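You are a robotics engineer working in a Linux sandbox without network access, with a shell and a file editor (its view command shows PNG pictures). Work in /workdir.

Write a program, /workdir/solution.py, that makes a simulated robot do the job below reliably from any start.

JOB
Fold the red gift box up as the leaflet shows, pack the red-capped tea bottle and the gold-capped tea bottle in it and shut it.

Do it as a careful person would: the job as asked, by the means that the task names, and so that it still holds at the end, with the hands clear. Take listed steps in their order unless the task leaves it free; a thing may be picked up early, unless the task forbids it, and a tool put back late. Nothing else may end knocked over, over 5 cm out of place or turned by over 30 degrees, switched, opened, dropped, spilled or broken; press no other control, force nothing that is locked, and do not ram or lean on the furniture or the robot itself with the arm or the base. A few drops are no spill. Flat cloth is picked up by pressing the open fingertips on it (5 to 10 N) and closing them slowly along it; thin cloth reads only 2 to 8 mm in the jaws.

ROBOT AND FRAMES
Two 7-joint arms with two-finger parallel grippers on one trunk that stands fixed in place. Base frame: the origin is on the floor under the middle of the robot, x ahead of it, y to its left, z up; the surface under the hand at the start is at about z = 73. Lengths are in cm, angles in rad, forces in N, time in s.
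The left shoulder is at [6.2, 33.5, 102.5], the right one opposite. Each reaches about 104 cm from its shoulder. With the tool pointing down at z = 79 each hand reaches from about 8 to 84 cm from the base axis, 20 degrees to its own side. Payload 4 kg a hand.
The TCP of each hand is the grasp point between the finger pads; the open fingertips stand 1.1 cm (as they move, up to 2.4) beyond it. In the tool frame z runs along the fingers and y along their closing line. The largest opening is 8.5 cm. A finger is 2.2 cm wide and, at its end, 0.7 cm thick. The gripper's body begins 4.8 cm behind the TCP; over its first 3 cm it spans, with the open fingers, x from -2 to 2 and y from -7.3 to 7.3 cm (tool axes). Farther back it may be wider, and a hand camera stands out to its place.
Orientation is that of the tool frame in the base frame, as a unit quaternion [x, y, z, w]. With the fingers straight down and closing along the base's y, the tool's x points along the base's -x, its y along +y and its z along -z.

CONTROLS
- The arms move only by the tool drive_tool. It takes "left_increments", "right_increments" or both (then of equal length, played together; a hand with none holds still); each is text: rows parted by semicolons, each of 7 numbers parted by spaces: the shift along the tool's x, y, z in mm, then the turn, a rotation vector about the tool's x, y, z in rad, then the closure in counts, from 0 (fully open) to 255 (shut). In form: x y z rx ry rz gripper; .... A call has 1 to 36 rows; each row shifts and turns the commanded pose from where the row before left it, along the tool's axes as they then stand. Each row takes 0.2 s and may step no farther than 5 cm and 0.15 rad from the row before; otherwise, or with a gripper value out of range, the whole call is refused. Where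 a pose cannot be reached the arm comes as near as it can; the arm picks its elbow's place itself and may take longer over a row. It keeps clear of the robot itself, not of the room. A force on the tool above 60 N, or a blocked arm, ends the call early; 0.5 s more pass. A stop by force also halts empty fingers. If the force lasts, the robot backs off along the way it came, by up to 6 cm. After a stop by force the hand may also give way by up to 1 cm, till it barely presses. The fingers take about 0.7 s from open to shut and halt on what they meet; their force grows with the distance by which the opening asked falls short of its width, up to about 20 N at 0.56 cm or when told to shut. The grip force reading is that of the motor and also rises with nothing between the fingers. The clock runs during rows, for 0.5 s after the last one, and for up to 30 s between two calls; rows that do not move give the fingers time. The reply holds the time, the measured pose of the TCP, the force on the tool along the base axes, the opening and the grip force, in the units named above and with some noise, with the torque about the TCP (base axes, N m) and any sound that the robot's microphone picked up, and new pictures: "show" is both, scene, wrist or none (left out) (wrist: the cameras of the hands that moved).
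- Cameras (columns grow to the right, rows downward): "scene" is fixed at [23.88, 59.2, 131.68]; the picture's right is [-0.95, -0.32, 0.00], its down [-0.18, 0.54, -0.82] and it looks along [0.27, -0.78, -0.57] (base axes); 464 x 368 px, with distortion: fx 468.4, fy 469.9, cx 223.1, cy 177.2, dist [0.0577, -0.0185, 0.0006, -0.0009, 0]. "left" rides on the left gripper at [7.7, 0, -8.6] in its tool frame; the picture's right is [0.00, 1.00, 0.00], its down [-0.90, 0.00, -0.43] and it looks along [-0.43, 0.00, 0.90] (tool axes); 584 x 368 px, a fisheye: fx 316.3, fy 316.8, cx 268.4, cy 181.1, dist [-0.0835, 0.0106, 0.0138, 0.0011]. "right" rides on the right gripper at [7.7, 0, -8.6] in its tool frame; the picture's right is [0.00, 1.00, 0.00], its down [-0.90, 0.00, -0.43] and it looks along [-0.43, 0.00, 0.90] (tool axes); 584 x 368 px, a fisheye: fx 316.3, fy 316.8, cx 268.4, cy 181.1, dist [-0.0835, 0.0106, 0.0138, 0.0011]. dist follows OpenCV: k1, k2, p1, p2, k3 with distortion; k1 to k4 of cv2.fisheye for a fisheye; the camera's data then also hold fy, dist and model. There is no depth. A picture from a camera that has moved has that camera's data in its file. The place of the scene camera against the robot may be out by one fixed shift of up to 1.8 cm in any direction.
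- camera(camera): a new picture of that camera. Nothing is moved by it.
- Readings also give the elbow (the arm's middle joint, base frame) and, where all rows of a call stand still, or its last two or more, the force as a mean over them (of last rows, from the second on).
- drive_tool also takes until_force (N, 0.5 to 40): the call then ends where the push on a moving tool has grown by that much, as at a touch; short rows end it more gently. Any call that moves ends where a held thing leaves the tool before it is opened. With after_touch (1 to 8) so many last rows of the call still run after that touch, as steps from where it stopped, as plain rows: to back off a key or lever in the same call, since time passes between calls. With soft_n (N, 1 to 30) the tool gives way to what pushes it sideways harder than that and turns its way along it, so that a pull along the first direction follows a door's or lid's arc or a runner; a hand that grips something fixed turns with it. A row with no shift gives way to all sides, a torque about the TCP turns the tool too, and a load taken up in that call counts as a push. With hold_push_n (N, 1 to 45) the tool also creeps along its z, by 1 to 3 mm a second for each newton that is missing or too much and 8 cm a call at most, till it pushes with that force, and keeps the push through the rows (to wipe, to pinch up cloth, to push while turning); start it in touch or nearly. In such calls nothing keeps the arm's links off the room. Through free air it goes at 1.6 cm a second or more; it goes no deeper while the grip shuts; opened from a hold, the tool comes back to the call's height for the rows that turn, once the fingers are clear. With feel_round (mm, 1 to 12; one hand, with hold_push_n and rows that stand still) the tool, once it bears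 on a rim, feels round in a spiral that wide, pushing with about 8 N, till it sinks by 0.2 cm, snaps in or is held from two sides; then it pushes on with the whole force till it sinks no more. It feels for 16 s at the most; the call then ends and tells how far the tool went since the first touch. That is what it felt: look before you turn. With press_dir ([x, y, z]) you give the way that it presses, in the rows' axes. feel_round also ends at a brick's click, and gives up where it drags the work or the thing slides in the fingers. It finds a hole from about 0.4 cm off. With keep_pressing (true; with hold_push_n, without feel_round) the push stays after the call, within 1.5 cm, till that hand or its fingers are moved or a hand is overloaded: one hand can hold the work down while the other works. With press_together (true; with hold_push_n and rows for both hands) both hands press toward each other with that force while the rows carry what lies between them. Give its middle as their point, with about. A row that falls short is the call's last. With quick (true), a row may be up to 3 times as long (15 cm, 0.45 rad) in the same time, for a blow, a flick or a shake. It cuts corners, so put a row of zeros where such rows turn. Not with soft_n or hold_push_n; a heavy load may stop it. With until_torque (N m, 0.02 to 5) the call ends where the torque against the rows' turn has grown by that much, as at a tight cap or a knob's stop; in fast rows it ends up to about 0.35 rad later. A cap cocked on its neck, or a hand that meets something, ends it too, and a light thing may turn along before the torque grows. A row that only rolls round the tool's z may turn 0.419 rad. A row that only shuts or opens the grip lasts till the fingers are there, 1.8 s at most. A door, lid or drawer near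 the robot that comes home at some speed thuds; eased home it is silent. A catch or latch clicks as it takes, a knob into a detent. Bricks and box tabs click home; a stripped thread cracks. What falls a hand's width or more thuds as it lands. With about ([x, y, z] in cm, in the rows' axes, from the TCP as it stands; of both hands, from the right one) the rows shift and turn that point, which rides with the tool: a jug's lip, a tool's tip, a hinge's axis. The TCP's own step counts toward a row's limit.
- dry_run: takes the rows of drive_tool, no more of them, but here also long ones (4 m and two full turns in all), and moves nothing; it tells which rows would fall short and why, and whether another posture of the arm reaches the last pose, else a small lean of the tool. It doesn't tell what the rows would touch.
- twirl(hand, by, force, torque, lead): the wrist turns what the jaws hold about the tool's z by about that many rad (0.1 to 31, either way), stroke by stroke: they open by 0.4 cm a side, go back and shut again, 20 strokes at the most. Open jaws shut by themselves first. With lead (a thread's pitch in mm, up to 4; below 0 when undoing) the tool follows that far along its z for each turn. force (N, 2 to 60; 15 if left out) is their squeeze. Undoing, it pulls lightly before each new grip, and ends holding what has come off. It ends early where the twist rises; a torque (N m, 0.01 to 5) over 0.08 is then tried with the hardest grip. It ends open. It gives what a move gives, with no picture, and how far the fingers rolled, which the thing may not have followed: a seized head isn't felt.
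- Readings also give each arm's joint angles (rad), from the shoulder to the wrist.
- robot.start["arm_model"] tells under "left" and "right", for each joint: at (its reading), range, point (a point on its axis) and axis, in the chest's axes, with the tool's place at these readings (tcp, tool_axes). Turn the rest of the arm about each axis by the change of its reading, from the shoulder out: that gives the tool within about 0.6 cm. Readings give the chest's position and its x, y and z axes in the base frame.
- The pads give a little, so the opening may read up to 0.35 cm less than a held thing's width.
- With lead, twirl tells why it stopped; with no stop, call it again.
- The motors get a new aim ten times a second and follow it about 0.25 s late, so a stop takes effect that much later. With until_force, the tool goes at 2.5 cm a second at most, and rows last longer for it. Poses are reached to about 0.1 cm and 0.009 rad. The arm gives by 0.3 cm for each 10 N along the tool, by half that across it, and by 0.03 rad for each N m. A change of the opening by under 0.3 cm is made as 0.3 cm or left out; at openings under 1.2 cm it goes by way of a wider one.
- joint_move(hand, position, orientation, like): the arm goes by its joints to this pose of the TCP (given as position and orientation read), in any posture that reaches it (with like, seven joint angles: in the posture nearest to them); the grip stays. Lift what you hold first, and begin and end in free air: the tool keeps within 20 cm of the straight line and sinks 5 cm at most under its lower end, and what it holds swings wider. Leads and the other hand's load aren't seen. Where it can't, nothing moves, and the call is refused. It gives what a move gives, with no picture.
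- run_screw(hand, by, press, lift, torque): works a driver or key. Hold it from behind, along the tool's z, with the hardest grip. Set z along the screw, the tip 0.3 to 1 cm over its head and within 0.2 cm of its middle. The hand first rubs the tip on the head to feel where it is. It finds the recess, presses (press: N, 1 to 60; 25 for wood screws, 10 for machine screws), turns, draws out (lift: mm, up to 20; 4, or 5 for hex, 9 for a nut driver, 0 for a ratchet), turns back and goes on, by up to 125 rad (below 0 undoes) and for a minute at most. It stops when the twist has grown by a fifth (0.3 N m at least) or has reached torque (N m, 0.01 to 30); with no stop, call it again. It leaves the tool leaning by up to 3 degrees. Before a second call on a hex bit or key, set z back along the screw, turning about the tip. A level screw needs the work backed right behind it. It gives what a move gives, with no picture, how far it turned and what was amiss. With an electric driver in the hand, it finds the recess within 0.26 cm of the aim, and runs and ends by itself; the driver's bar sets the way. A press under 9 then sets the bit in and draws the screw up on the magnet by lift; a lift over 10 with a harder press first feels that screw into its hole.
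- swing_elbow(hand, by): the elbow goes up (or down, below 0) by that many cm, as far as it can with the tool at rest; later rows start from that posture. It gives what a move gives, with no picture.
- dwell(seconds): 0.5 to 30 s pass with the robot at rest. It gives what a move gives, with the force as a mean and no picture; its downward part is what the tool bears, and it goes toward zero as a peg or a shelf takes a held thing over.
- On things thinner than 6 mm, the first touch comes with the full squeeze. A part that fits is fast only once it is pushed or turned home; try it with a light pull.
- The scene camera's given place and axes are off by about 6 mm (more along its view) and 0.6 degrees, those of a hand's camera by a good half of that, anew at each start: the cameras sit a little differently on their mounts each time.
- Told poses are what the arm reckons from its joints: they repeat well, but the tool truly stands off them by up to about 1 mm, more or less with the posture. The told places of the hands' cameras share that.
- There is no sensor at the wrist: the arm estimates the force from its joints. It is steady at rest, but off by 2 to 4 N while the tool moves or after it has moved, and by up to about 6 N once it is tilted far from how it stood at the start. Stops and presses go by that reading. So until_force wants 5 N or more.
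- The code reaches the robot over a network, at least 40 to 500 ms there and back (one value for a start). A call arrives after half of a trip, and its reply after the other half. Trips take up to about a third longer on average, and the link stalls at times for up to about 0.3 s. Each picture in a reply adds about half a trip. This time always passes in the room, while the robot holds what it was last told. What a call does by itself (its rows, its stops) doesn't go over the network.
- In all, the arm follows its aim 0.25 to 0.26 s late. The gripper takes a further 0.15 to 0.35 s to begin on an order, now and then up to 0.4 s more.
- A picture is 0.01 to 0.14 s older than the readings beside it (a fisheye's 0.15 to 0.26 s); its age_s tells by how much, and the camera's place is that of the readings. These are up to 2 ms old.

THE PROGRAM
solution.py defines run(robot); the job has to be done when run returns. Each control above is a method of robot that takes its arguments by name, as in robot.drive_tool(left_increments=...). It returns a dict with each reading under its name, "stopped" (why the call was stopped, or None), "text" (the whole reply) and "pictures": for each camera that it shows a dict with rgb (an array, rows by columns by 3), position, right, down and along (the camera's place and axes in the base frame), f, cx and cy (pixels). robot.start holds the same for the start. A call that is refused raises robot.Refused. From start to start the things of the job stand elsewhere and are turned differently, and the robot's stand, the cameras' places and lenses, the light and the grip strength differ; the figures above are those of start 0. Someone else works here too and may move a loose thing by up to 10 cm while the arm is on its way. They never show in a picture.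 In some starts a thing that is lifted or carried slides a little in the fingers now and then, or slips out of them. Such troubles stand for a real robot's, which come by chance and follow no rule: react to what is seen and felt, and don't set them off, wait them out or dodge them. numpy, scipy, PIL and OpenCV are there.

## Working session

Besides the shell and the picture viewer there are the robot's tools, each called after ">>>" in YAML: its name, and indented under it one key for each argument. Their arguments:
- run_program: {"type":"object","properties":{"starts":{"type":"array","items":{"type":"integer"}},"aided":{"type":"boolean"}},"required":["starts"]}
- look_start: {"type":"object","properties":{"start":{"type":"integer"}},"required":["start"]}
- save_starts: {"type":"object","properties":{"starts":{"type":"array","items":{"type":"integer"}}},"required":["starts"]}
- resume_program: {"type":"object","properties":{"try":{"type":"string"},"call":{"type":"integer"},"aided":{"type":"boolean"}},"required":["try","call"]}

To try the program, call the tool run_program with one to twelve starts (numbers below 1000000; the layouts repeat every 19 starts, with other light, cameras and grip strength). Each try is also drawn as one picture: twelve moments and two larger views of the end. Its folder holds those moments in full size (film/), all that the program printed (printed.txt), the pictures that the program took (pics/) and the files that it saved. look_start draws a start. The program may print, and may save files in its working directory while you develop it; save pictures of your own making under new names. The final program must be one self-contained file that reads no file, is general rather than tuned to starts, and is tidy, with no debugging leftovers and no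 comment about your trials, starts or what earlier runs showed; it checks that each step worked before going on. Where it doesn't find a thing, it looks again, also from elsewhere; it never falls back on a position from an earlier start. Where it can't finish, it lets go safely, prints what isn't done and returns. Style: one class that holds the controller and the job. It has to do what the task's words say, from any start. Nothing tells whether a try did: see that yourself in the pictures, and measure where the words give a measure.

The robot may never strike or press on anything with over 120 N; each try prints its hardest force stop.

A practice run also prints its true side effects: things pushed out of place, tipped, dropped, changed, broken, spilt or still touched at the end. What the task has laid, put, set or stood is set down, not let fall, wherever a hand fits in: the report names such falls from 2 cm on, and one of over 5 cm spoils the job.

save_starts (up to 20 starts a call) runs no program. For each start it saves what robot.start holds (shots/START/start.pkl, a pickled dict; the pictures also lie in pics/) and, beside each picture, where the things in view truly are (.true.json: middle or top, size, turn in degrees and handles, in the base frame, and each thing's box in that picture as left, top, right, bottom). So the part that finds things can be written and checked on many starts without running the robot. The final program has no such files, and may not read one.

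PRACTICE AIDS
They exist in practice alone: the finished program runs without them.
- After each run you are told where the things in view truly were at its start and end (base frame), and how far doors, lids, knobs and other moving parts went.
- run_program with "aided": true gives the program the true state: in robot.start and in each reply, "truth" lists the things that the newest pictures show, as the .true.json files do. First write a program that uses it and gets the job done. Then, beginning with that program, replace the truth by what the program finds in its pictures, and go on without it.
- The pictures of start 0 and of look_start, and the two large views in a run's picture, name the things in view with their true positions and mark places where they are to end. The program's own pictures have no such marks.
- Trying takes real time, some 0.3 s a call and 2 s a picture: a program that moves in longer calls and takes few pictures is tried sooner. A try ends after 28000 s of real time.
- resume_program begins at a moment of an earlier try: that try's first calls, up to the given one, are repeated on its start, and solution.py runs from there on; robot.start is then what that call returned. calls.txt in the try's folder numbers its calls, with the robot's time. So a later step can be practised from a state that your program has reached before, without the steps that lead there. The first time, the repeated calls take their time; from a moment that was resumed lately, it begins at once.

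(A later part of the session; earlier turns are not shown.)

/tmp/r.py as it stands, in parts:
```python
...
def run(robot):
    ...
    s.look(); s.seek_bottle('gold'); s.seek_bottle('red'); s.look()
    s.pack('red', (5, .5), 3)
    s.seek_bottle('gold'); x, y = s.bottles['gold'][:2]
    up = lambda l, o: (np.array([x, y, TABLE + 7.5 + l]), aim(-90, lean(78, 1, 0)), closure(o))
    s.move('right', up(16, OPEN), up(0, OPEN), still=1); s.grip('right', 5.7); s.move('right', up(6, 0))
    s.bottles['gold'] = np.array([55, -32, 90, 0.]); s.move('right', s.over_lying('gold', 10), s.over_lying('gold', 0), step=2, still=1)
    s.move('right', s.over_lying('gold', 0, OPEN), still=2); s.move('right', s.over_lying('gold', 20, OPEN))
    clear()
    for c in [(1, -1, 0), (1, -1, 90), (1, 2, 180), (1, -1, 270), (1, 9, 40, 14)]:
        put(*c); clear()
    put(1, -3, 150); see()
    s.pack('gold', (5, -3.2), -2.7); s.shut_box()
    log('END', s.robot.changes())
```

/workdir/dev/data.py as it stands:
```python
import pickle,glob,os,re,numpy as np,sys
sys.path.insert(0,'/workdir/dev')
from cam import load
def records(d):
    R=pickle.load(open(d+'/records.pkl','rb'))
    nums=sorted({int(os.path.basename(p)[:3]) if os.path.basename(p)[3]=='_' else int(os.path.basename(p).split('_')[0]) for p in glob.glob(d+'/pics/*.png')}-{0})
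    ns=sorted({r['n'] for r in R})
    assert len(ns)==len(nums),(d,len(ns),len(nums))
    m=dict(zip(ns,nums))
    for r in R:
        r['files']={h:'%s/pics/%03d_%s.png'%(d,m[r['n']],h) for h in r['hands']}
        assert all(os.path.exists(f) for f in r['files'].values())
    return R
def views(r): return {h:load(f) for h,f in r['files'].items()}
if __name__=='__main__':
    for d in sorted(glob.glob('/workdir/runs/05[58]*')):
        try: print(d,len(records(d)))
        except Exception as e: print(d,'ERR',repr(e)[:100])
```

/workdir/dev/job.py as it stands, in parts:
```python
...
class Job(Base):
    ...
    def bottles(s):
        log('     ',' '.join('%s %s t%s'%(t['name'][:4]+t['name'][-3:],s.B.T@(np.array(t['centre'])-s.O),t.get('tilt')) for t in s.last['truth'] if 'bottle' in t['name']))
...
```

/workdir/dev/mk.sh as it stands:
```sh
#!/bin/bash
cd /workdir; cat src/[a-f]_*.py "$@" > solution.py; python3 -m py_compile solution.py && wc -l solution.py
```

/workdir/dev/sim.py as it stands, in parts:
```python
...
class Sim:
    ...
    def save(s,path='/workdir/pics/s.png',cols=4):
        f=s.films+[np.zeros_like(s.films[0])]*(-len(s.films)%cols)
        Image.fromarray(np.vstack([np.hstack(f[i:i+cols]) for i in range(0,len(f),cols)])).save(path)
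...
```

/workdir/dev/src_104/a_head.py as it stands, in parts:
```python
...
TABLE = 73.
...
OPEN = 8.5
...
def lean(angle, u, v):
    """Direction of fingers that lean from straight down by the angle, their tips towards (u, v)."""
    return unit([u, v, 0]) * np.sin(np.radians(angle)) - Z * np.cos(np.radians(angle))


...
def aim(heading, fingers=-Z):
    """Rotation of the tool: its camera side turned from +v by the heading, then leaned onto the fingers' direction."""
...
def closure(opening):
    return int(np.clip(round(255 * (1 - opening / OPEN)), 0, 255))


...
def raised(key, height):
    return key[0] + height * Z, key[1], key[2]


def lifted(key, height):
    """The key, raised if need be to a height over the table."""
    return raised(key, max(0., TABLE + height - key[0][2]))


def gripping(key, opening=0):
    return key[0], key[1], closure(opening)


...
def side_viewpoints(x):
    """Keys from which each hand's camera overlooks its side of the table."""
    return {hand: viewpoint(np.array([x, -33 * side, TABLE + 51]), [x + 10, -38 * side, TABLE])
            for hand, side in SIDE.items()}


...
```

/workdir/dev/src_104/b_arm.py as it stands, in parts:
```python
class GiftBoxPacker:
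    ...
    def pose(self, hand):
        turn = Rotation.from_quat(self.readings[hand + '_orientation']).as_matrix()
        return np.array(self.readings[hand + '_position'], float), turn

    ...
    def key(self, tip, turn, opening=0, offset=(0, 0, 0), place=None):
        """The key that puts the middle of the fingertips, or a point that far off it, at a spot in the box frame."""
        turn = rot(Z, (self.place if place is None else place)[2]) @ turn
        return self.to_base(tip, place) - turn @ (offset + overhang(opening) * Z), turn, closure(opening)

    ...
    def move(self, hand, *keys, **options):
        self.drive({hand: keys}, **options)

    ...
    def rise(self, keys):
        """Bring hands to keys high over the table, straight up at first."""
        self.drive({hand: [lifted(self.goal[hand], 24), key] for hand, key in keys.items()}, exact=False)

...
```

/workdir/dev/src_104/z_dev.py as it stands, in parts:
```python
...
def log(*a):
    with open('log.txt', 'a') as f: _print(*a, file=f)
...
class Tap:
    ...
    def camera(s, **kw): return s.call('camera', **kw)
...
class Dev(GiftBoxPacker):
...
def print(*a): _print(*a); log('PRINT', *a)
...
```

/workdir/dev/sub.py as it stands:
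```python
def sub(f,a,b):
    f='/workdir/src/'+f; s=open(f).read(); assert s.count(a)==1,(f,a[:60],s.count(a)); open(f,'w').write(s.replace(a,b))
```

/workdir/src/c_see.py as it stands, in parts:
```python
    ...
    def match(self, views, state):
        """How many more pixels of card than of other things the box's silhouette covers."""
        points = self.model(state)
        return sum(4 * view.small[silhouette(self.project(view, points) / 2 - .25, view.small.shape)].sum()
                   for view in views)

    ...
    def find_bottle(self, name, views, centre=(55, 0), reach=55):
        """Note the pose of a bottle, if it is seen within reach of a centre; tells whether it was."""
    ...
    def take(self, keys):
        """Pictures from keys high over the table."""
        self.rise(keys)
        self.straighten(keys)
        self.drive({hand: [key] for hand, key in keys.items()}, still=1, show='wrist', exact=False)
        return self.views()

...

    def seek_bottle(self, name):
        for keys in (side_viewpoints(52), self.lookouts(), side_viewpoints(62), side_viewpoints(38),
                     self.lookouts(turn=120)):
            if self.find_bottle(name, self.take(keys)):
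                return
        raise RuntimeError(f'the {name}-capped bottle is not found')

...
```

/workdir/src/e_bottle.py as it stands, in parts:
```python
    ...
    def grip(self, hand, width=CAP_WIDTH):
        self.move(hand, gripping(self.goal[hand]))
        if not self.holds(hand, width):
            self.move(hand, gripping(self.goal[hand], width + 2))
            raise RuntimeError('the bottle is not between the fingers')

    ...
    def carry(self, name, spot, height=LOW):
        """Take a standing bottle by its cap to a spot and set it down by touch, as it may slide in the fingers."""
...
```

```bash
cd /workdir; grep -E "PUT|CLEAR|TROUBLE|PRINT|Error|END|pull_clear.*o[34]|stand_up.*t[0-9]|   ! [^ts]" runs/109_start1048/log.txt | cut -c1-130; grep "V bottle" runs/109_start1048/log.txt | awk '$4>0.15 && $NF>1' | cut -c1-100
```

```text
[24 1070s] pull_clear:1181 L(-22.1 12.4 2.0) F(2 -1 1) o3.97 | red@58.8,23.2,75.9 t89
[42 1120s] stand_up:1194 L(-48.0 10.1 9.6) F(2 2 -5) o5.56 | red@63.1,45.0,82.9 t1
[43 1123s] stand_up:1196 L(-48.0 10.2 7.0) F(2 2 -1) o5.56 | red@63.2,45.1,80.4 t1
CLEAR
PUT 1 -1 -2.0000000000000004
[148 1389s] pull_clear:1181 R(24.3 5.6 2.1) F(0 1 -2) o3.92 | gol@48.4,-27.2,75.9 t89
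CLEAR
PUT 1 -1 89.60000000000001
[195 1508s] pull_clear:1181 R(23.2 -0.8 2.1) F(-1 2 -2) o3.92 | gol@49.1,-31.6,75.9 t89
CLEAR
PUT 1 2 177.6
    raise RuntimeError(f'the {name}-capped bottle is not found')
RuntimeError: the gold-capped bottle is not found
    V bottle red 0.21 [55.35 12.65  0.    0.  ] err 3.78
    V bottle red 0.20 [60.42  7.3   0.    0.  ] err 4.13
    V bottle gold 0.45 [ 48.98 -30.67  90.    88.8 ] err 1.03
```

```bash
cd /workdir; awk '/^PUT 1 2/{p=1} p' runs/109_start1048/log.txt | grep "V bottle" | cut -c1-100; grep "V bottle gold" runs/109_start1048/log.txt | awk '$4>0.15 {printf "%s ", $4}'; python3 - <<'E'
import glob,os
from PIL import Image, ImageDraw
fs=sorted(glob.glob('runs/109_start1048/pics/*.png'))[-12:]
W,H=390,245
n=len(fs);cols=4
im=Image.new('RGB',(W*cols,H*((n+cols-1)//cols)))
for i,f in enumerate(fs):
    a=Image.open(f).convert('RGB').resize((W,H)); ImageDraw.Draw(a).text((3,3),os.path.basename(f),fill='yellow'); im.paste(a,(W*(i%cols),H*(i//cols)))
im.save('/tmp/m.png')
E
cat dev/vt.py | head -60
```

```text
    V bottle gold 0.01 [ 49.23 -15.42   0.     0.  ] err 3.94
    V bottle gold 0.18 [ 53.08 -13.52  90.   180.  ] err 0.51
    V bottle gold 0.01 [ 47.7  -15.62   0.     0.  ] err 5.45
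    V bottle gold 0.18 [ 53.16 -13.33  90.   178.08] err 0.72
    V bottle gold 0.01 [ 48.92 -15.85   0.     0.  ] err 4.38
    V bottle gold 0.19 [ 53.25 -13.6   90.   180.  ] err 0.53
    V bottle gold 0.01 [ 48.9  -16.95   0.     0.  ] err 4.97
    V bottle gold 0.17 [ 53.25 -13.3   90.   180.  ] err 0.78
    V bottle gold 0.00 [ 45.7 -15.8   0.    0. ] err 7.42
    V bottle gold 0.16 [ 53.2 -13.4  90.  177.6] err 0.67
    V bottle gold 0.01 [ 48.1  -15.45   0.     0.  ] err 5.01
    V bottle gold 0.18 [ 52.46 -13.94  90.   178.2 ] err 0.44
0.55 0.56 0.45 0.51 0.44 0.28 0.47 0.49 0.50 0.46 0.22 0.46 0.46 0.45 0.53 0.18 0.18 0.19 0.17 0.16 0.18 """offline replay of the vision"""
import sys,time,pickle,types,os
os.environ['OMP_NUM_THREADS']='1'; os.environ['OPENBLAS_NUM_THREADS']='1'
sys.path.insert(0,'/workdir/dev')
from data import *
import cv2; cv2.setNumThreads(1)
src=''.join(open(f).read() for f in sorted(glob.glob('/workdir/src/[a-f]_*.py')))
S=types.ModuleType('S'); exec(compile(src,'S','exec'),S.__dict__)
np.set_printoptions(precision=2,suppress=True,linewidth=200)
ABBR = {'left ': 'L', 'right ': 'R', 'front ': 'f', 'back ': 'b', 'outer wall': 'out', 'inner wall': 'in', 'wall top': 'top'}
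def abbr(n):
    for a,b in ABBR.items(): n=n.replace(a,b)
    return n
def job():
    st={}
    for h in S.SIDE: st.update({h+'_position':[40,0,100],h+'_orientation':[0,1,0,0],h+'_opening':8.5})
    return S.GiftBoxPacker(types.SimpleNamespace(start=st))
def V(j,r):
    P=views(r); j.readings=dict(j.readings,pictures=P)
    d=os.path.dirname(os.path.dirname(next(iter(r['files'].values()))))
    if d not in LOGS: LOGS[d]={int(l[1:].split()[0]):l for l in open(d+'/log.txt') if l.startswith('[')}
    for h,c in P.items():
        T=np.array([c['right'],c['down'],c['along']]).T@np.array([[0,1,0],[-.9025,0,-.4308],[-.4308,0,.9025]])
        m=re.search(h[0].upper()+r'\([^)]*\) F\([^)]*\)( o[\d.]+)?',LOGS[d][r['n']])
        o=float(m[1][2:]) if m[1] else 8.5 if (r['kind']=='bottle' and len(P)==1) or (r['kind']=='hover' and P[h]['rgb'][int(c['cy'])+45:int(c['cy'])+65,int(c['cx'])-28:int(c['cx'])+28].max(2).min()>55) else 0
        j.readings.update({h+'_position':c['position']-T@S.CAMERA,h+'_orientation':S.Rotation.from_matrix(T).as_quat(),h+'_opening':o})
    return j.views()
LOGS={}
def truth(r):
    T=r['true']; b=T['red gift box']
    return np.array([*b['centre'][:2],b['yaw']]+[T[n]['now'] if n in T and 'now' in T[n] else 0 for n in S.PANELS],float)
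def yaw_true(r):
    T=r['true']; A=[]
    return T['red gift box']['yaw']
def expected(r):
    p=r['panels']; e={}
    if not p: return e
    side=p[0].split()[0]
    if p==('front wall',): return {'front wall':74}
    if p==('tuck',): return {'tuck':82}
    if 'wing' in p[0]: return {p[0]:93}
    if p==('back wall',): return {'back wall':69}
    if 'ear' in p[0]: return dict.fromkeys(p,88)
    if len(p)==2: return {p[0]:42,p[1]:92}
    if 'inner' in p[0]: return {p[0]:59}
    if 'outer' in p[0]: return {side+' '+n:90 for n in ('outer wall','wall top','inner wall','back ear','front ear')}|{'front wall':90,'back wall':90}
    if p==('lid',):
        if len(r['hands'])==1: return {'lid':-68,'front wall':90,'back wall':90}
        return {'lid':8,'tuck':82} if r['folds']['lid']<0 else {'lid':91,'tuck':88}
def draw(j,vs,state,out,scale=2):
    ims=[]
    for v in vs:
        im=cv2.resize(v.lens['rgb'],None,fx=scale,fy=scale,interpolation=cv2.INTER_CUBIC)
        px=(j.project(v,j.model(state))+.5)*scale-.5
        for l in np.split(np.round(px*16).astype(np.int32),S.BREAKS): cv2.polylines(im,[l],True,(0,255,255),1,cv2.LINE_AA,4)
        ims.append(im)
    cv2.imwrite(out,np.hstack(ims)[...,::-1])
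def report(j,r,tag=''):
    t=truth(r); s=j.state(); e=s-t; e[2]=S.wrap(e[2])
    return '%4d %-22s d %5.2f %5.2f yaw %5.1f %s '%(r['n'],','.join(abbr(p) for p in r.get('panels',()))[:22],*e[:3],tag)+' '.join('%s=%.0f(%.0f)'%(abbr(n),a,b) for n,a,b in zip(S.PANELS,s[3:],t[3:]) if abs(a-b)>4)
```

View /tmp/m.png

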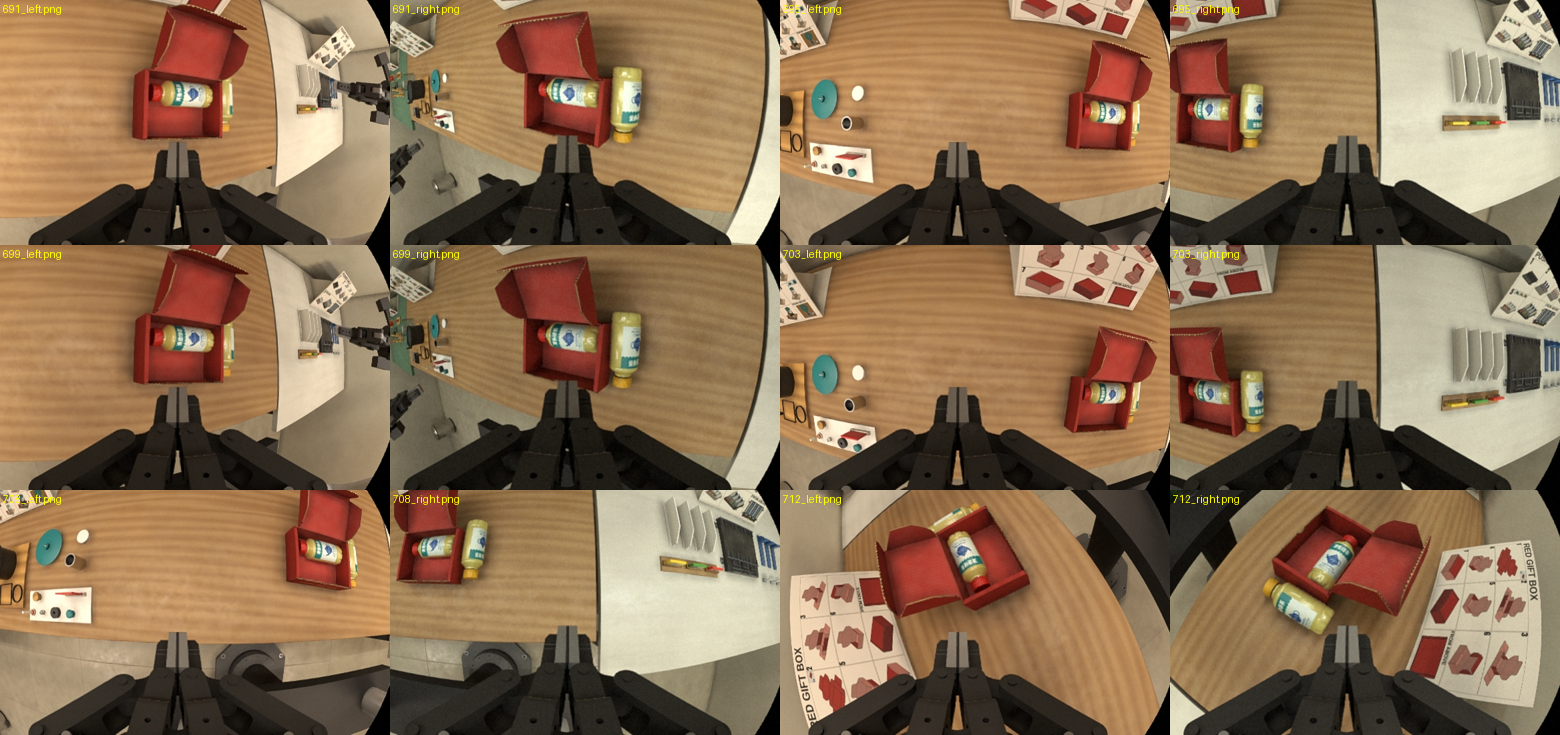

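```bash
cd /workdir; cat > /tmp/e.py <<'E'
import sys; sys.path.insert(0,'/workdir/dev')
from sub import sub
sub('c_see.py','''    def seek_bottle(self, name):
''','''    def seek_bottle(self, name):
        """Look for a bottle from one place after another; close to the box, only one camera may see it."""
''')
sub('c_see.py','''            if self.find_bottle(name, self.take(keys)):
''','''            views = self.take(keys)
            if self.find_bottle(name, views) or any(self.find_bottle(name, [view], self.place, 20) for view in views):
''')
E
grep -q "only one camera may see it" src/c_see.py || python3 /tmp/e.py; grep -n -A9 "def seek_bottle" src/c_see.py
sed -i 's/for c in \[(1, -1, 0), (1, -1, 90), /for c in [/' /tmp/r.py; grep -n "for c in" /tmp/r.py; dev/mk.sh src/z_dev.py src/r.py /tmp/r.py; ls runs | tail -2
```

```text
253:    def seek_bottle(self, name):
254-        """Look for a bottle from one place after another; close to the box, only one camera may see it."""
255-        for keys in (side_viewpoints(52), self.lookouts(), side_viewpoints(62), side_viewpoints(38),
256-                     self.lookouts(turn=120)):
257-            views = self.take(keys)
258-            if self.find_bottle(name, views) or any(self.find_bottle(name, [view], self.place, 20) for view in views):
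259-                return
260-        raise RuntimeError(f'the {name}-capped bottle is not found')
261-
262-    def survey(self):
45:    for c in [(1, 2, 180), (1, -1, 270), (1, 9, 40, 14)]:
1478 solution.py
108_start1048
109_start1048
```

>>> resume_program:
  try: "105_start1048"
  call: 390
  aided: true

```text
start 1048: the program ran to its end; ended at 2209 s after 457 calls; force stops 0; side effects: gift tea/cap was dropped, not set down; picture: runs/110_start1048/film.png
truly, at the start (base frame, cm): red gift box middle [44.4, 3.2, 73.1], turned -121.0 degrees; red-capped tea bottle middle [58.1, 43.1, 80.3], turned -9.0 degrees; red gift box inside top [44.8, 2.9, 73.3], turned -121.0 degrees; gold-capped tea bottle middle [65.6, -23.6, 80.3], turned -139.0 degrees; gold bottle cap middle [65.6, -23.6, 87.2], turned -139.0 degrees; red bottle cap middle [58.1, 43.1, 87.2], turned -9.0 degrees; red gift box right lid wing middle [55.9, -16.7, 73.1], turned to 0.0 degrees (shut 90.0, open 0.0); red gift box right back ear middle [46.5, -12.5, 73.1], turned to 0.0 degrees (shut 90.0, open 0.0); red gift box back wall middle [53.0, -2.1, 73.1], turned to -0.0 degrees (shut 90.0, open 0.0); red gift box lid middle [61.5, -7.2, 73.1], turned to -0.0 degrees (shut 90.0, open 0.0); red gift box right outer wall middle [37.7, -8.0, 73.1], turned to 0.0 degrees (shut 90.0, open 0.0); red gift box tuck flap middle [69.6, -12.1, 73.1], turned to -0.0 degrees (shut 90.0, open 0.0); red gift box right wall top middle [35.8, -11.1, 73.1], turned to 0.0 degrees (shut 90.0, open 0.0); red gift box left lid wing middle [67.3, 2.1, 73.1], turned to 0.0 degrees (shut 90.0, open 0.0); red gift box left front ear middle [42.4, 18.8, 73.1], turned to -0.0 degrees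 (shut 90.0, open 0.0); red gift box left back ear middle [59.3, 8.5, 73.1], turned to 0.0 degrees (shut 90.0, open 0.0)
truly, at the end (base frame, cm): red gift box left wall top middle [52.5, 8.0, 79.9], turned to 88.3 degrees (shut 90.0, open 0.0); red gift box right wall top middle [51.0, -10.6, 79.9], turned to 89.9 degrees (shut 90.0, open 0.0); red gift box left lid wing middle [52.4, 7.2, 77.1], turned to 89.1 degrees (shut 90.0, open 0.0); red gift box left outer wall middle [52.5, 8.3, 76.5], turned to 89.6 degrees (shut 90.0, open 0.0); red gift box left inner wall middle [52.5, 7.6, 76.6], turned to 91.1 degrees (shut 90.0, open 0.0); red gift box right lid wing middle [51.0, -9.8, 77.1], turned to 89.1 degrees (shut 90.0, open 0.0); red gift box right outer wall middle [51.0, -11.0, 76.5], turned to 89.6 degrees (shut 90.0, open 0.0); red gift box right inner wall middle [51.0, -10.2, 76.5], turned to 89.5 degrees (shut 90.0, open 0.0); red gift box lid middle [51.8, -1.3, 79.6], turned to 90.9 degrees (shut 90.0, open 0.0); red gift box front wall middle [45.0, -0.8, 76.5], turned to 89.2 degrees (shut 90.0, open 0.0); red gift box back wall middle [58.4, -1.9, 76.5], turned to 91.1 degrees (shut 90.0, open 0.0)
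truly, parts that move: red gift box right lid wing turns from 90 (shut) to 0 (open) degrees: 0 at the start, 0 to 89.1 on the way, 89.1 at the end; red gift box right back ear turns from 90 (shut) to 0 (open) degrees: 0 at the start, 0 to 89.6 on the way, 89.6 at the end; red gift box back wall turns from 90 (shut) to 0 (open) degrees: -0 at the start, -0 to 91.1 on the way, 91.1 at the end; red gift box lid turns from 90 (shut) to 0 (open) degrees: -0 at the start, -61.9 to 90.9 on the way, 90.9 at the end; red gift box right outer wall turns from 90 (shut) to 0 (open) degrees: 0 at the start, 0 to 89.6 on the way, 89.6 at the end; red gift box tuck flap turns from 90 (shut) to 0 (open) degrees: -0 at the start, -0 to 127.2 on the way, 88.7 at the end; red gift box right wall top turns from 90 (shut) to 0 (open) degrees: 0 at the start, 0 to 90.2 on the way, 89.9 at the end; red gift box left lid wing turns from 90 (shut) to 0 (open) degrees: 0 at the start, 0 to 89.1 on the way, 89.1 at the end
While trying to pack the red-capped bottle: stopped in row 7 (left hand): the held thing left the tool; the commanded pose is now the measured one.
```

```bash
cd /workdir; d=$(ls -d runs/1[01]*_start1048 | tail -1); echo $d; grep -E "PUT|CLEAR|TROUBLE|PRINT|Error|END|pull_clear.*o[34]|stand_up.*t[0-9]|   ! [^ts]" $d/log.txt | cut -c1-130; grep "V bottle" $d/log.txt | awk '$4>0.15 && $NF>1' | cut -c1-100
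```

```text
runs/110_start1048
[24 1072s] pull_clear:1183 L(-22.3 12.3 2.0) F(3 1 2) o3.92 | red@58.8,23.3,75.9 t89
   ! heard: thud, thud
PRINT While trying to pack the red-capped bottle: stopped in row 7 (left hand): the held thing left the tool; the commanded pose i
[91 1240s] stand_up:1196 L(-47.9 10.5 9.7) F(3 2 -5) o5.56 | red@63.2,45.1,82.9 t1
[92 1243s] stand_up:1198 L(-48.0 10.5 7.2) F(3 2 -1) o5.56 | red@63.3,45.2,80.4 t1
CLEAR
PUT 1 2 180.0
[205 1531s] pull_clear:1183 R(25.5 -5.0 2.1) F(0 1 -3) o3.83 | gol@52.6,-27.9,76.0 t90
CLEAR
PUT 1 -1 267.6
[252 1666s] pull_clear:1183 R(36.8 -0.1 2.1) F(-0 2 -3) o3.97 | gol@49.5,-32.3,75.9 t89
CLEAR
PUT 1 9 37.2
[311 1824s] pull_clear:1183 R(22.1 13.0 2.0) F(0 2 -2) o4.00 | gol@58.6,-29.4,75.9 t89
CLEAR
PUT 1 -3 145.2
[358 1949s] pull_clear:1183 R(24.7 -7.4 2.2) F(-0 1 -3) o3.92 | gol@49.3,-30.6,75.9 t89
[376 2005s] stand_up:1196 R(43.5 14.8 9.6) F(-0 -1 -4) o5.51 | gol@63.3,-45.2,82.6 t3
[377 2008s] stand_up:1198 R(43.5 14.8 7.5) F(0 -0 -3) o5.51 | gol@63.3,-45.1,80.4 t2
END 
    V bottle red 0.23 [55.8  12.45  0.    0.  ] err 3.29
    V bottle red 0.20 [60.45  7.15  0.    0.  ] err 4.28
    V bottle red 0.19 [ 58.28  16.82  90.   259.8 ] err 4.38
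    V bottle red 0.22 [57.24 17.59  0.    0.  ] err 3.79
    V bottle red 0.43 [ 54.    -4.39  90.   266.  ] err 1.79
    V bottle gold 0.30 [ 68.65 -47.6   90.   158.6 ] err 5.72
```

```bash
cd /workdir; grep -v -E "straighten|rise:|take:" runs/110_start1048/log.txt | awk '/^\[3[0-9] /{p=1} /^\[9[4-9] /{p=0} p' | cut -c1-140; echo ......; grep -v -E "straighten|rise:|take:" runs/110_start1048/log.txt | awk '/^\[37[3-9] /{p=1} /^\[41[0-9] /{exit} p' | cut -c1-140 | head -40
```

```text
[39 1107s] hover:1098 L(-26.3 5.6 17.7) F(0 -0 0) | 
    V bottle red 0.02 [63.89 19.96  0.    0.  ] err 6.09
    V bottle red 0.70 [ 59.04  23.35  90.   335.4 ] err 0.24
[40 1115s] reach_for:1089 L(-26.1 5.6 1.8) F(-1 1 1) | 
[41 1117s] reach_for:1092 L(-26.1 5.5 1.0) F(-0 -1 4) o5.51 | red@59.0,23.5,75.8 t90
[42 1122s] stand_up:1196 L(-48.0 10.5 9.6) F(2 1 -3) o5.51 | red@63.3,45.2,82.9
[43 1126s] stand_up:1198 L(-48.0 10.5 7.1) F(4 2 -2) o5.51 | red@63.3,45.2,80.3
   ! stopped in row 12 (left hand): the force on the tool changed by as much as was asked; the commanded pose now lies on the row's line, as
[44 1127s] stand_up:1199 L(-47.9 9.6 7.2) F(3 3 -1) | 
[45 1129s] stand_up:1200 L(-48.0 9.7 21.3) F(3 1 -4) J4=2.36 | 
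    V box 51.6,-2.3,-93.4 err 0.24 0.14 -0.4 agree 0.72
    V bottle red 0.00 [ 31.64 -22.26   0.     0.  ] err 74.39
    V bottle red 0.00 [ 31.64 -22.26  90.    -0.  ] err 74.39
    V bottle red 0.50 [63.15 45.    0.    0.  ] err 0.11
    V box 51.7,-2.3,-93.4 err 0.29 0.14 -0.4 agree 0.76
[58 1161s] hover:1098 L(-47.9 8.7 25.7) F(1 1 1) | 
    V bottle red 0.32 [63.45 45.15  0.    0.  ] err 0.25
    V bottle red 0.05 [ 68.34  45.97  90.   184.8 ] err 5.22
[59 1163s] carry:1125 L(-48.0 9.0 13.8) F(1 0 1) | 
[60 1166s] carry:1126 L(-48.0 9.1 12.6) F(1 0 1) o3.92 | 
[61 1170s] bring:1117 L(-15.0 -0.4 14.3) F(-1 2 -2) o3.92 | red@51.8,12.7,82.0
[62 1171s] bring:1120 L(-15.0 -0.4 14.3) F(-0 2 -2) o3.92 | 
[63 1174s] bring:1120 L(-14.9 -0.4 12.7) F(-1 1 -2) o3.92 | red@51.8,12.7,80.4 t1
[64 1175s] carry:1139 L(-14.9 -0.4 13.1) F(-0 1 1) o5.99 | red@51.7,12.7,80.3
[65 1176s] carry:1140 L(-15.0 -0.4 22.1) F(0 0 1) o5.99 | 
    V box 51.6,-2.2,-93.6 err 0.22 0.20 -0.6 agree 0.70
    V bottle red 0.25 [51.87 12.5   0.    0.  ] err 0.26
    V bottle red 0.07 [ 51.34  17.7   90.   279.  ] err 5.01
[70 1185s] hover:1098 L(-14.7 -0.7 25.8) F(0 1 2) | 
    V bottle red 0.23 [52.09 12.72  0.    0.  ] err 0.39
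    V bottle red 0.10 [ 48.27   9.05  90.   244.8 ] err 5.01
[71 1187s] carry:1125 L(-14.9 -0.5 13.8) F(1 1 1) | 
[72 1189s] carry:1126 L(-14.9 -0.5 12.7) F(1 1 1) o3.92 | 
[73 1189s] watch:619 | 
   ! taken
    V hover shift 0.41 gain 1.005
[74 1192s] bring:1117 L(-7.9 -0.2 22.1) F(0 1 2) | red@54.9,23.0,76.3 t88
   ! heard: thud, thud
   ! stopped in row 7 (left hand): the held thing left the tool; the commanded pose is now the measured one
PRINT While trying to pack the red-capped bottle: stopped in row 7 (left hand): the held thing left the tool; the commanded pose is now the 
[75 1194s] withdraw:366 L(-7.8 -0.2 22.1) F(-0 1 1) R(17.8 3.9 32.4) F(1 1 0) | red@58.3,21.2,75.8 t90
    V box 51.7,-2.3,-93.3 err 0.28 0.12 -0.3 agree 0.78
    V bottle red 0.02 [56.63  9.32  0.    0.  ] err 12.01
    V bottle red 0.19 [ 58.28  16.82  90.   259.8 ] err 4.38
    V bottle red 0.05 [56. 16.  0.  0.] err 5.73
    V bottle red 0.72 [58.67 21.67 90.   69.3 ] err 0.54
    V box 51.7,-2.3,-93.3 err 0.25 0.14 -0.3 agree 0.75
[88 1224s] hover:1098 L(-24.3 5.6 17.7) F(1 0 1) | 
    V bottle red 0.22 [57.24 17.59  0.    0.  ] err 3.79
    V bottle red 0.69 [58.34 21.42 90.   68.4 ] err 0.23
[89 1232s] reach_for:1089 L(-23.8 5.1 1.9) F(1 1 2) | 
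[90 1234s] reach_for:1092 L(-23.7 5.1 1.1) F(2 3 4) o5.56 | 
[91 1240s] stand_up:1196 L(-47.9 10.5 9.7) F(3 2 -5) o5.56 | red@63.2,45.1,82.9 t1
[92 1243s] stand_up:1198 L(-48.0 10.5 7.2) F(3 2 -1) o5.56 | red@63.3,45.2,80.4 t1
   ! stopped in row 12 (left hand): the force on the tool changed by as much as was asked; the commanded pose now lies on the row's line, as
[93 1245s] stand_up:1199 L(-48.0 9.6 7.4) F(3 2 -0) | red@63.2,45.3,80.3
......
[373 1988s] hover:1098 R(28.7 -1.2 17.7) F(0 1 -0) | 
    V bottle gold 0.02 [ 44.46 -26.8    0.     0.  ] err 6.09
    V bottle gold 0.51 [ 48.8  -30.3   90.   141.13] err 0.54
[374 1996s] reach_for:1089 R(29.5 -1.8 1.8) F(-0 -0 -1) | 
[375 1998s] reach_for:1092 R(29.6 -1.6 1.0) F(-1 1 2) o5.59 | gol@49.2,-30.7,75.8 t90
[376 2005s] stand_up:1196 R(43.5 14.8 9.6) F(-0 -1 -4) o5.51 | gol@63.3,-45.2,82.6 t3
[377 2008s] stand_up:1198 R(43.5 14.8 7.5) F(0 -0 -3) o5.51 | gol@63.3,-45.1,80.4 t2
   ! stopped in row 10 (right hand): the force on the tool changed by as much as was asked; the commanded pose now lies on the row's line, a
[378 2009s] stand_up:1199 R(43.5 14.0 7.7) F(-0 0 -2) | gol@63.5,-45.1,80.3
[379 2010s] stand_up:1200 R(43.5 13.9 21.7) F(-0 1 -2) J4=2.39 | 
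    V box 51.8,-1.1,-92.3 err 0.35 0.12 -0.3 agree 0.76
    V bottle gold 0.00 [53.25  7.72  0.    0.  ] err 53.80
    V bottle gold 0.00 [ 56.75   8.17  90.   240.  ] err 53.69
    V bottle gold 0.49 [ 63.85 -44.7    0.     0.  ] err 0.53
    V box 51.7,-1.1,-92.4 err 0.24 0.11 -0.4 agree 0.76
[392 2047s] hover:1098 R(43.1 13.9 25.7) F(0 -0 0) | 
    V bottle gold 0.34 [ 64.15 -44.85   0.     0.  ] err 0.70
    V bottle gold 0.30 [ 68.65 -47.6   90.   158.6 ] err 5.72
[393 2049s] carry:1125 R(43.2 14.2 13.8) F(0 -0 0) | 
[394 2051s] carry:1126 R(43.3 14.4 12.6) F(1 1 -1) o3.97 | gol@63.5,-45.0,80.4 t1
[395 2055s] bring:1117 R(14.9 -4.0 14.2) F(1 1 -3) o3.97 | gol@46.3,-15.9,82.0 t1
[396 2056s] bring:1120 R(15.0 -4.0 14.2) F(1 1 -3) o3.97 | 
[397 2059s] bring:1120 R(14.9 -3.9 12.7) F(-0 -0 -3) o3.97 | gol@46.4,-15.9,80.4 t1
[398 2060s] carry:1139 R(14.9 -4.0 13.1) F(0 0 -0) o6.05 | gol@46.4,-16.0,80.3
[399 2062s] carry:1140 R(14.9 -4.1 22.1) F(0 -1 -2) o6.05 | 
    V box 51.7,-1.1,-92.4 err 0.23 0.10 -0.4 agree 0.71
    V bottle gold 0.28 [ 46.96 -15.88   0.     0.  ] err 0.57
    V bottle gold 0.04 [ 45.35 -22.25  90.   275.33] err 6.34
[404 2073s] hover:1098 R(15.0 -4.2 25.8) F(1 -1 -1) | 
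    V bottle gold 0.42 [ 46.96 -15.73   0.     0.  ] err 0.62
[405 2075s] carry:1125 R(14.8 -4.2 13.8) F(1 1 -0) | 
[406 2077s] carry:1126 R(14.8 -4.2 12.7) F(2 0 -0) o3.97 | gol@46.4,-15.8,80.4 t1
[407 2077s] watch:619 | 
   ! taken
    V hover shift 0.38 gain 1.002
[408 2080s] bring:1117 R(5.0 -3.2 22.4) F(0 -1 -4) o3.97 | gol@47.8,-6.0,90.1 t1
[409 2084s] bring:1120 R(5.0 -3.2 14.5) F(-1 1 -3) o3.97 | gol@47.8,-6.1,82.2 t1
```

```bash
cd /workdir; for r in 057_start0 065_start673 077_start813 077_start873 091_start1010 097_start1010; do echo == $r; grep -B4 "PRINT.*left the tool" runs/$r/log.txt | grep -v "V \|taken\|PRINT" | cut -c1-120; done; python3 - <<'E'
import glob,re,collections
# slide of the bottle in the fingers during carries: tip height minus bottle middle height
n=0
for f in sorted(glob.glob('runs/0[6-9]*/log.txt')+glob.glob('runs/1*/log.txt')):
    ev=[];tot=0
    for l in open(f):
        m=re.match(r'\[(\d+) .*bring:\d+ [LR]\(\S+ \S+ (\S+)\) F\([^)]*\) o(\S+).*(red|gol)@[^,]+,[^,]+,([\d.]+)',l)
        if m:
            tot+=1
            d=float(m[2])+73-float(m[5])-5.3
            if abs(d)>.7: ev.append('%s:%s h%.1f slid%.1f'%(m[1],m[4],float(m[2])-12.7,d))
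    if tot: n+=1
    if ev: print(f[5:-8],ev[:6])
print(n)
E
```

```text
== 057_start0
== 065_start673
[353 960s] bring:1052 L(-15.1 -0.5 21.6) F(0 1 0) | red@49.9,14.3,80.3
   ! stopped in row 4 (left hand): the held thing left the tool; the commanded pose is now the measured one
== 077_start813
[388 939s] bring:1055 L(-14.8 -0.2 21.9) F(1 -0 0) | red@54.9,22.9,77.2 t78
   ! stopped in row 5 (left hand): the held thing left the tool; the commanded pose is now the measured one
== 077_start873
[414 974s] bring:1055 L(-14.8 -0.5 21.6) F(-1 -0 -1) | red@49.6,14.0,80.4 t1
   ! stopped in row 4 (left hand): the held thing left the tool; the commanded pose is now the measured one
== 091_start1010
== 097_start1010
[395 1082s] bring:1086 L(-13.9 -0.5 22.1) F(0 0 0) | red@54.5,24.7,76.1 t88
   ! stopped in row 5 (left hand): the held thing left the tool; the commanded pose is now the measured one
061_start502 ['26:gol h1.7 slid1.4']
065_start653 ['23:gol h1.8 slid1.6']
069_start354 ['35:red h1.8 slid1.6']
077_start935 ['432:red h1.9 slid6.2']
088_start12 ['23:gol h1.8 slid1.6']
097_start1010 ['431:red h1.7 slid1.5']
81grep: runs/091_start1010/log.txt: No such file or directory
```

```bash
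cd /workdir; python3 - <<'E'
import glob,re,collections,numpy as np
H=collections.Counter();L=collections.Counter()
for f in sorted(glob.glob('runs/0[6-9]*/log.txt')+glob.glob('runs/1*/log.txt')):
    for l in open(f):
        m=re.match(r'\[(\d+) .*bring:\d+ [LR]\(\S+ \S+ (\S+)\) F\([^)]*\) o(\S+).*(red|gol)@[^,]+,[^,]+,([\d.]+)',l)
        if m:
            d=round((float(m[2])+73-float(m[5])-5.3)*5)/5
            (H if float(m[2])>18 else L)[d]+=1
            if abs(d)>.5 and float(m[2])>18: print(f,l[:110])
print('high',sorted(H.items())); print('low',sorted(L.items()))
E
grep -v -E "straighten|rise:|take:" runs/110_start1048/log.txt | awk '/^\[12[0-9] /{p=1} /^\[14[5-9] /{exit} p' | cut -c1-140 | tail -22; grep -c thud runs/*/log.txt | grep -v ":0" | tr '\n' ' '
```

```text
high [(0.0, 81), (0.2, 10)]
low [(-0.2, 19), (0.0, 541), (0.2, 124), (1.4, 1), (1.6, 4), (6.2, 1)]
   ! taken
    V hover shift 0.41 gain 1.006
[123 1311s] bring:1117 L(4.9 0.5 22.4) F(0 0 -2) o3.92 | red@51.5,-7.2,90.1 t1
[124 1315s] bring:1120 L(4.9 0.5 14.5) F(-0 1 -2) o3.89 | red@51.4,-7.2,82.2 t1
[125 1318s] bring:1120 L(5.0 0.5 13.0) F(-0 0 -1) o3.89 | red@51.4,-7.2,80.7 t1
[126 1319s] carry:1139 L(5.0 0.5 13.4) F(-0 0 1) o5.99 | red@51.3,-7.2,80.6
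[127 1321s] carry:1140 L(4.9 0.5 22.3) F(2 1 1) o5.97 | 
    V box 51.6,-2.3,-93.4 err 0.22 0.14 -0.4 agree 0.68
    V bottle red 0.45 [51.47 -6.71  0.    0.  ] err 0.51
[132 1332s] lay_down:1156 R(11.8 0.1 14.5) F(2 4 -1) o5.99 | 
[133 1332s] watch:619 | 
   ! taken
    V hover shift 0.38 gain 1.002
[134 1334s] lay_down:1158 R(3.8 0.1 14.5) F(2 3 -1) o5.99 elb98 | 
[135 1335s] lay_down:1159 R(3.4 0.1 14.5) F(2 3 -1) o3.97 elb98 | 
[136 1341s] lay_down:1160 R(-6.7 3.2 2.1) F(-1 1 -0) o3.97 | red@54.5,-2.7,76.4 t88
[137 1343s] lay_down:1161 R(-6.7 3.2 2.2) F(0 -1 -1) o4.64 | red@54.1,-2.6,76.1 t90
[138 1346s] lay_down:1162 R(-6.6 -0.3 15.7) F(-0 -1 -0) o4.64 | 
    V box 51.8,-2.2,-93.8 err 0.25 0.16 -0.8 agree 0.71
    V bottle red 0.11 [54.05 -2.94  0.    0.  ] err 0.35
    V bottle red 0.43 [ 54.    -4.39  90.   266.  ] err 1.79
    V bottle gold 0.54 [ 63.22 -39.15   0.     0.  ] err 0.55
runs/039_start5/log.txt:1 runs/060_start436/log.txt:1 runs/063_start502/log.txt:2 runs/064_start502/log.txt:2 runs/110_start1048/log.txt:1 
```

```bash
cd /workdir; cp /tmp/r.py dev/r_pull.py; cat > /tmp/r.py <<'E'
@guarded
def run(robot):
    s = Dev(robot)
    s.rise({hand: gripping(lifted(key, 33)) for hand, key in s.goal.items()})
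    s.take(side_viewpoints(52)); s.robot.camera(camera='scene')
    T = s.robot.true
    name = max(('red-capped tea bottle', 'gold-capped tea bottle'), key=lambda n: T[n]['centre'][1])
    c = 'red' if name[0] == 'r' else 'gold'
    s.bottles[c] = np.array([*T[name]['centre'][:2], 0, 0]); s.hover = lambda hand, n, key: s.move(hand, key())
    s.place = np.array([48., -30, -90])
    s.carry(c, np.array([63, 43.])); s.robot.camera(camera='scene')
    turn = aim(-90, lean(70, 1, 0))
    out = []
    for i in range(14):
        x, y, z = T[name]['centre']
        if T[name]['tilt'] > 10: out.append('toppled'); break
        up = lambda l, o, dy=0: (np.array([x, y + dy, TABLE + 5.5 + l]), turn, closure(o))
        s.move('left', up(16, OPEN), up(0, OPEN), still=1, exact=False); s.grip('left', 5.7)
        try:
            s.move('left', up(9.5, 0), up(9.5, 0, -10), up(9.5, 0), step=2.5, still=1, loaded=True, show='scene', exact=False)
            slid = 80.3 + 9.5 - T[name]['centre'][2]
            out.append('%.1f' % slid + ('t%.0f' % T[name]['tilt'] if T[name]['tilt'] > 3 else ''))
            s.move('left', up(0, 0), step=.5, loaded=True, until_force=8, exact=False)
            left = s.pose('left')[0][2] - TABLE - 5.5
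            if left > slid + .5: out[-1] += '>%.1f' % left
        except RuntimeError as e: out.append('OUT' + str(e)[10:17])
        s.move('left', gripping(s.goal['left'], OPEN)); s.move('left', raised(s.goal['left'], 14), show='scene', exact=False)
    print(*out)
E
dev/mk.sh src/z_dev.py src/r.py /tmp/r.py
```

```text
1457 solution.py
```

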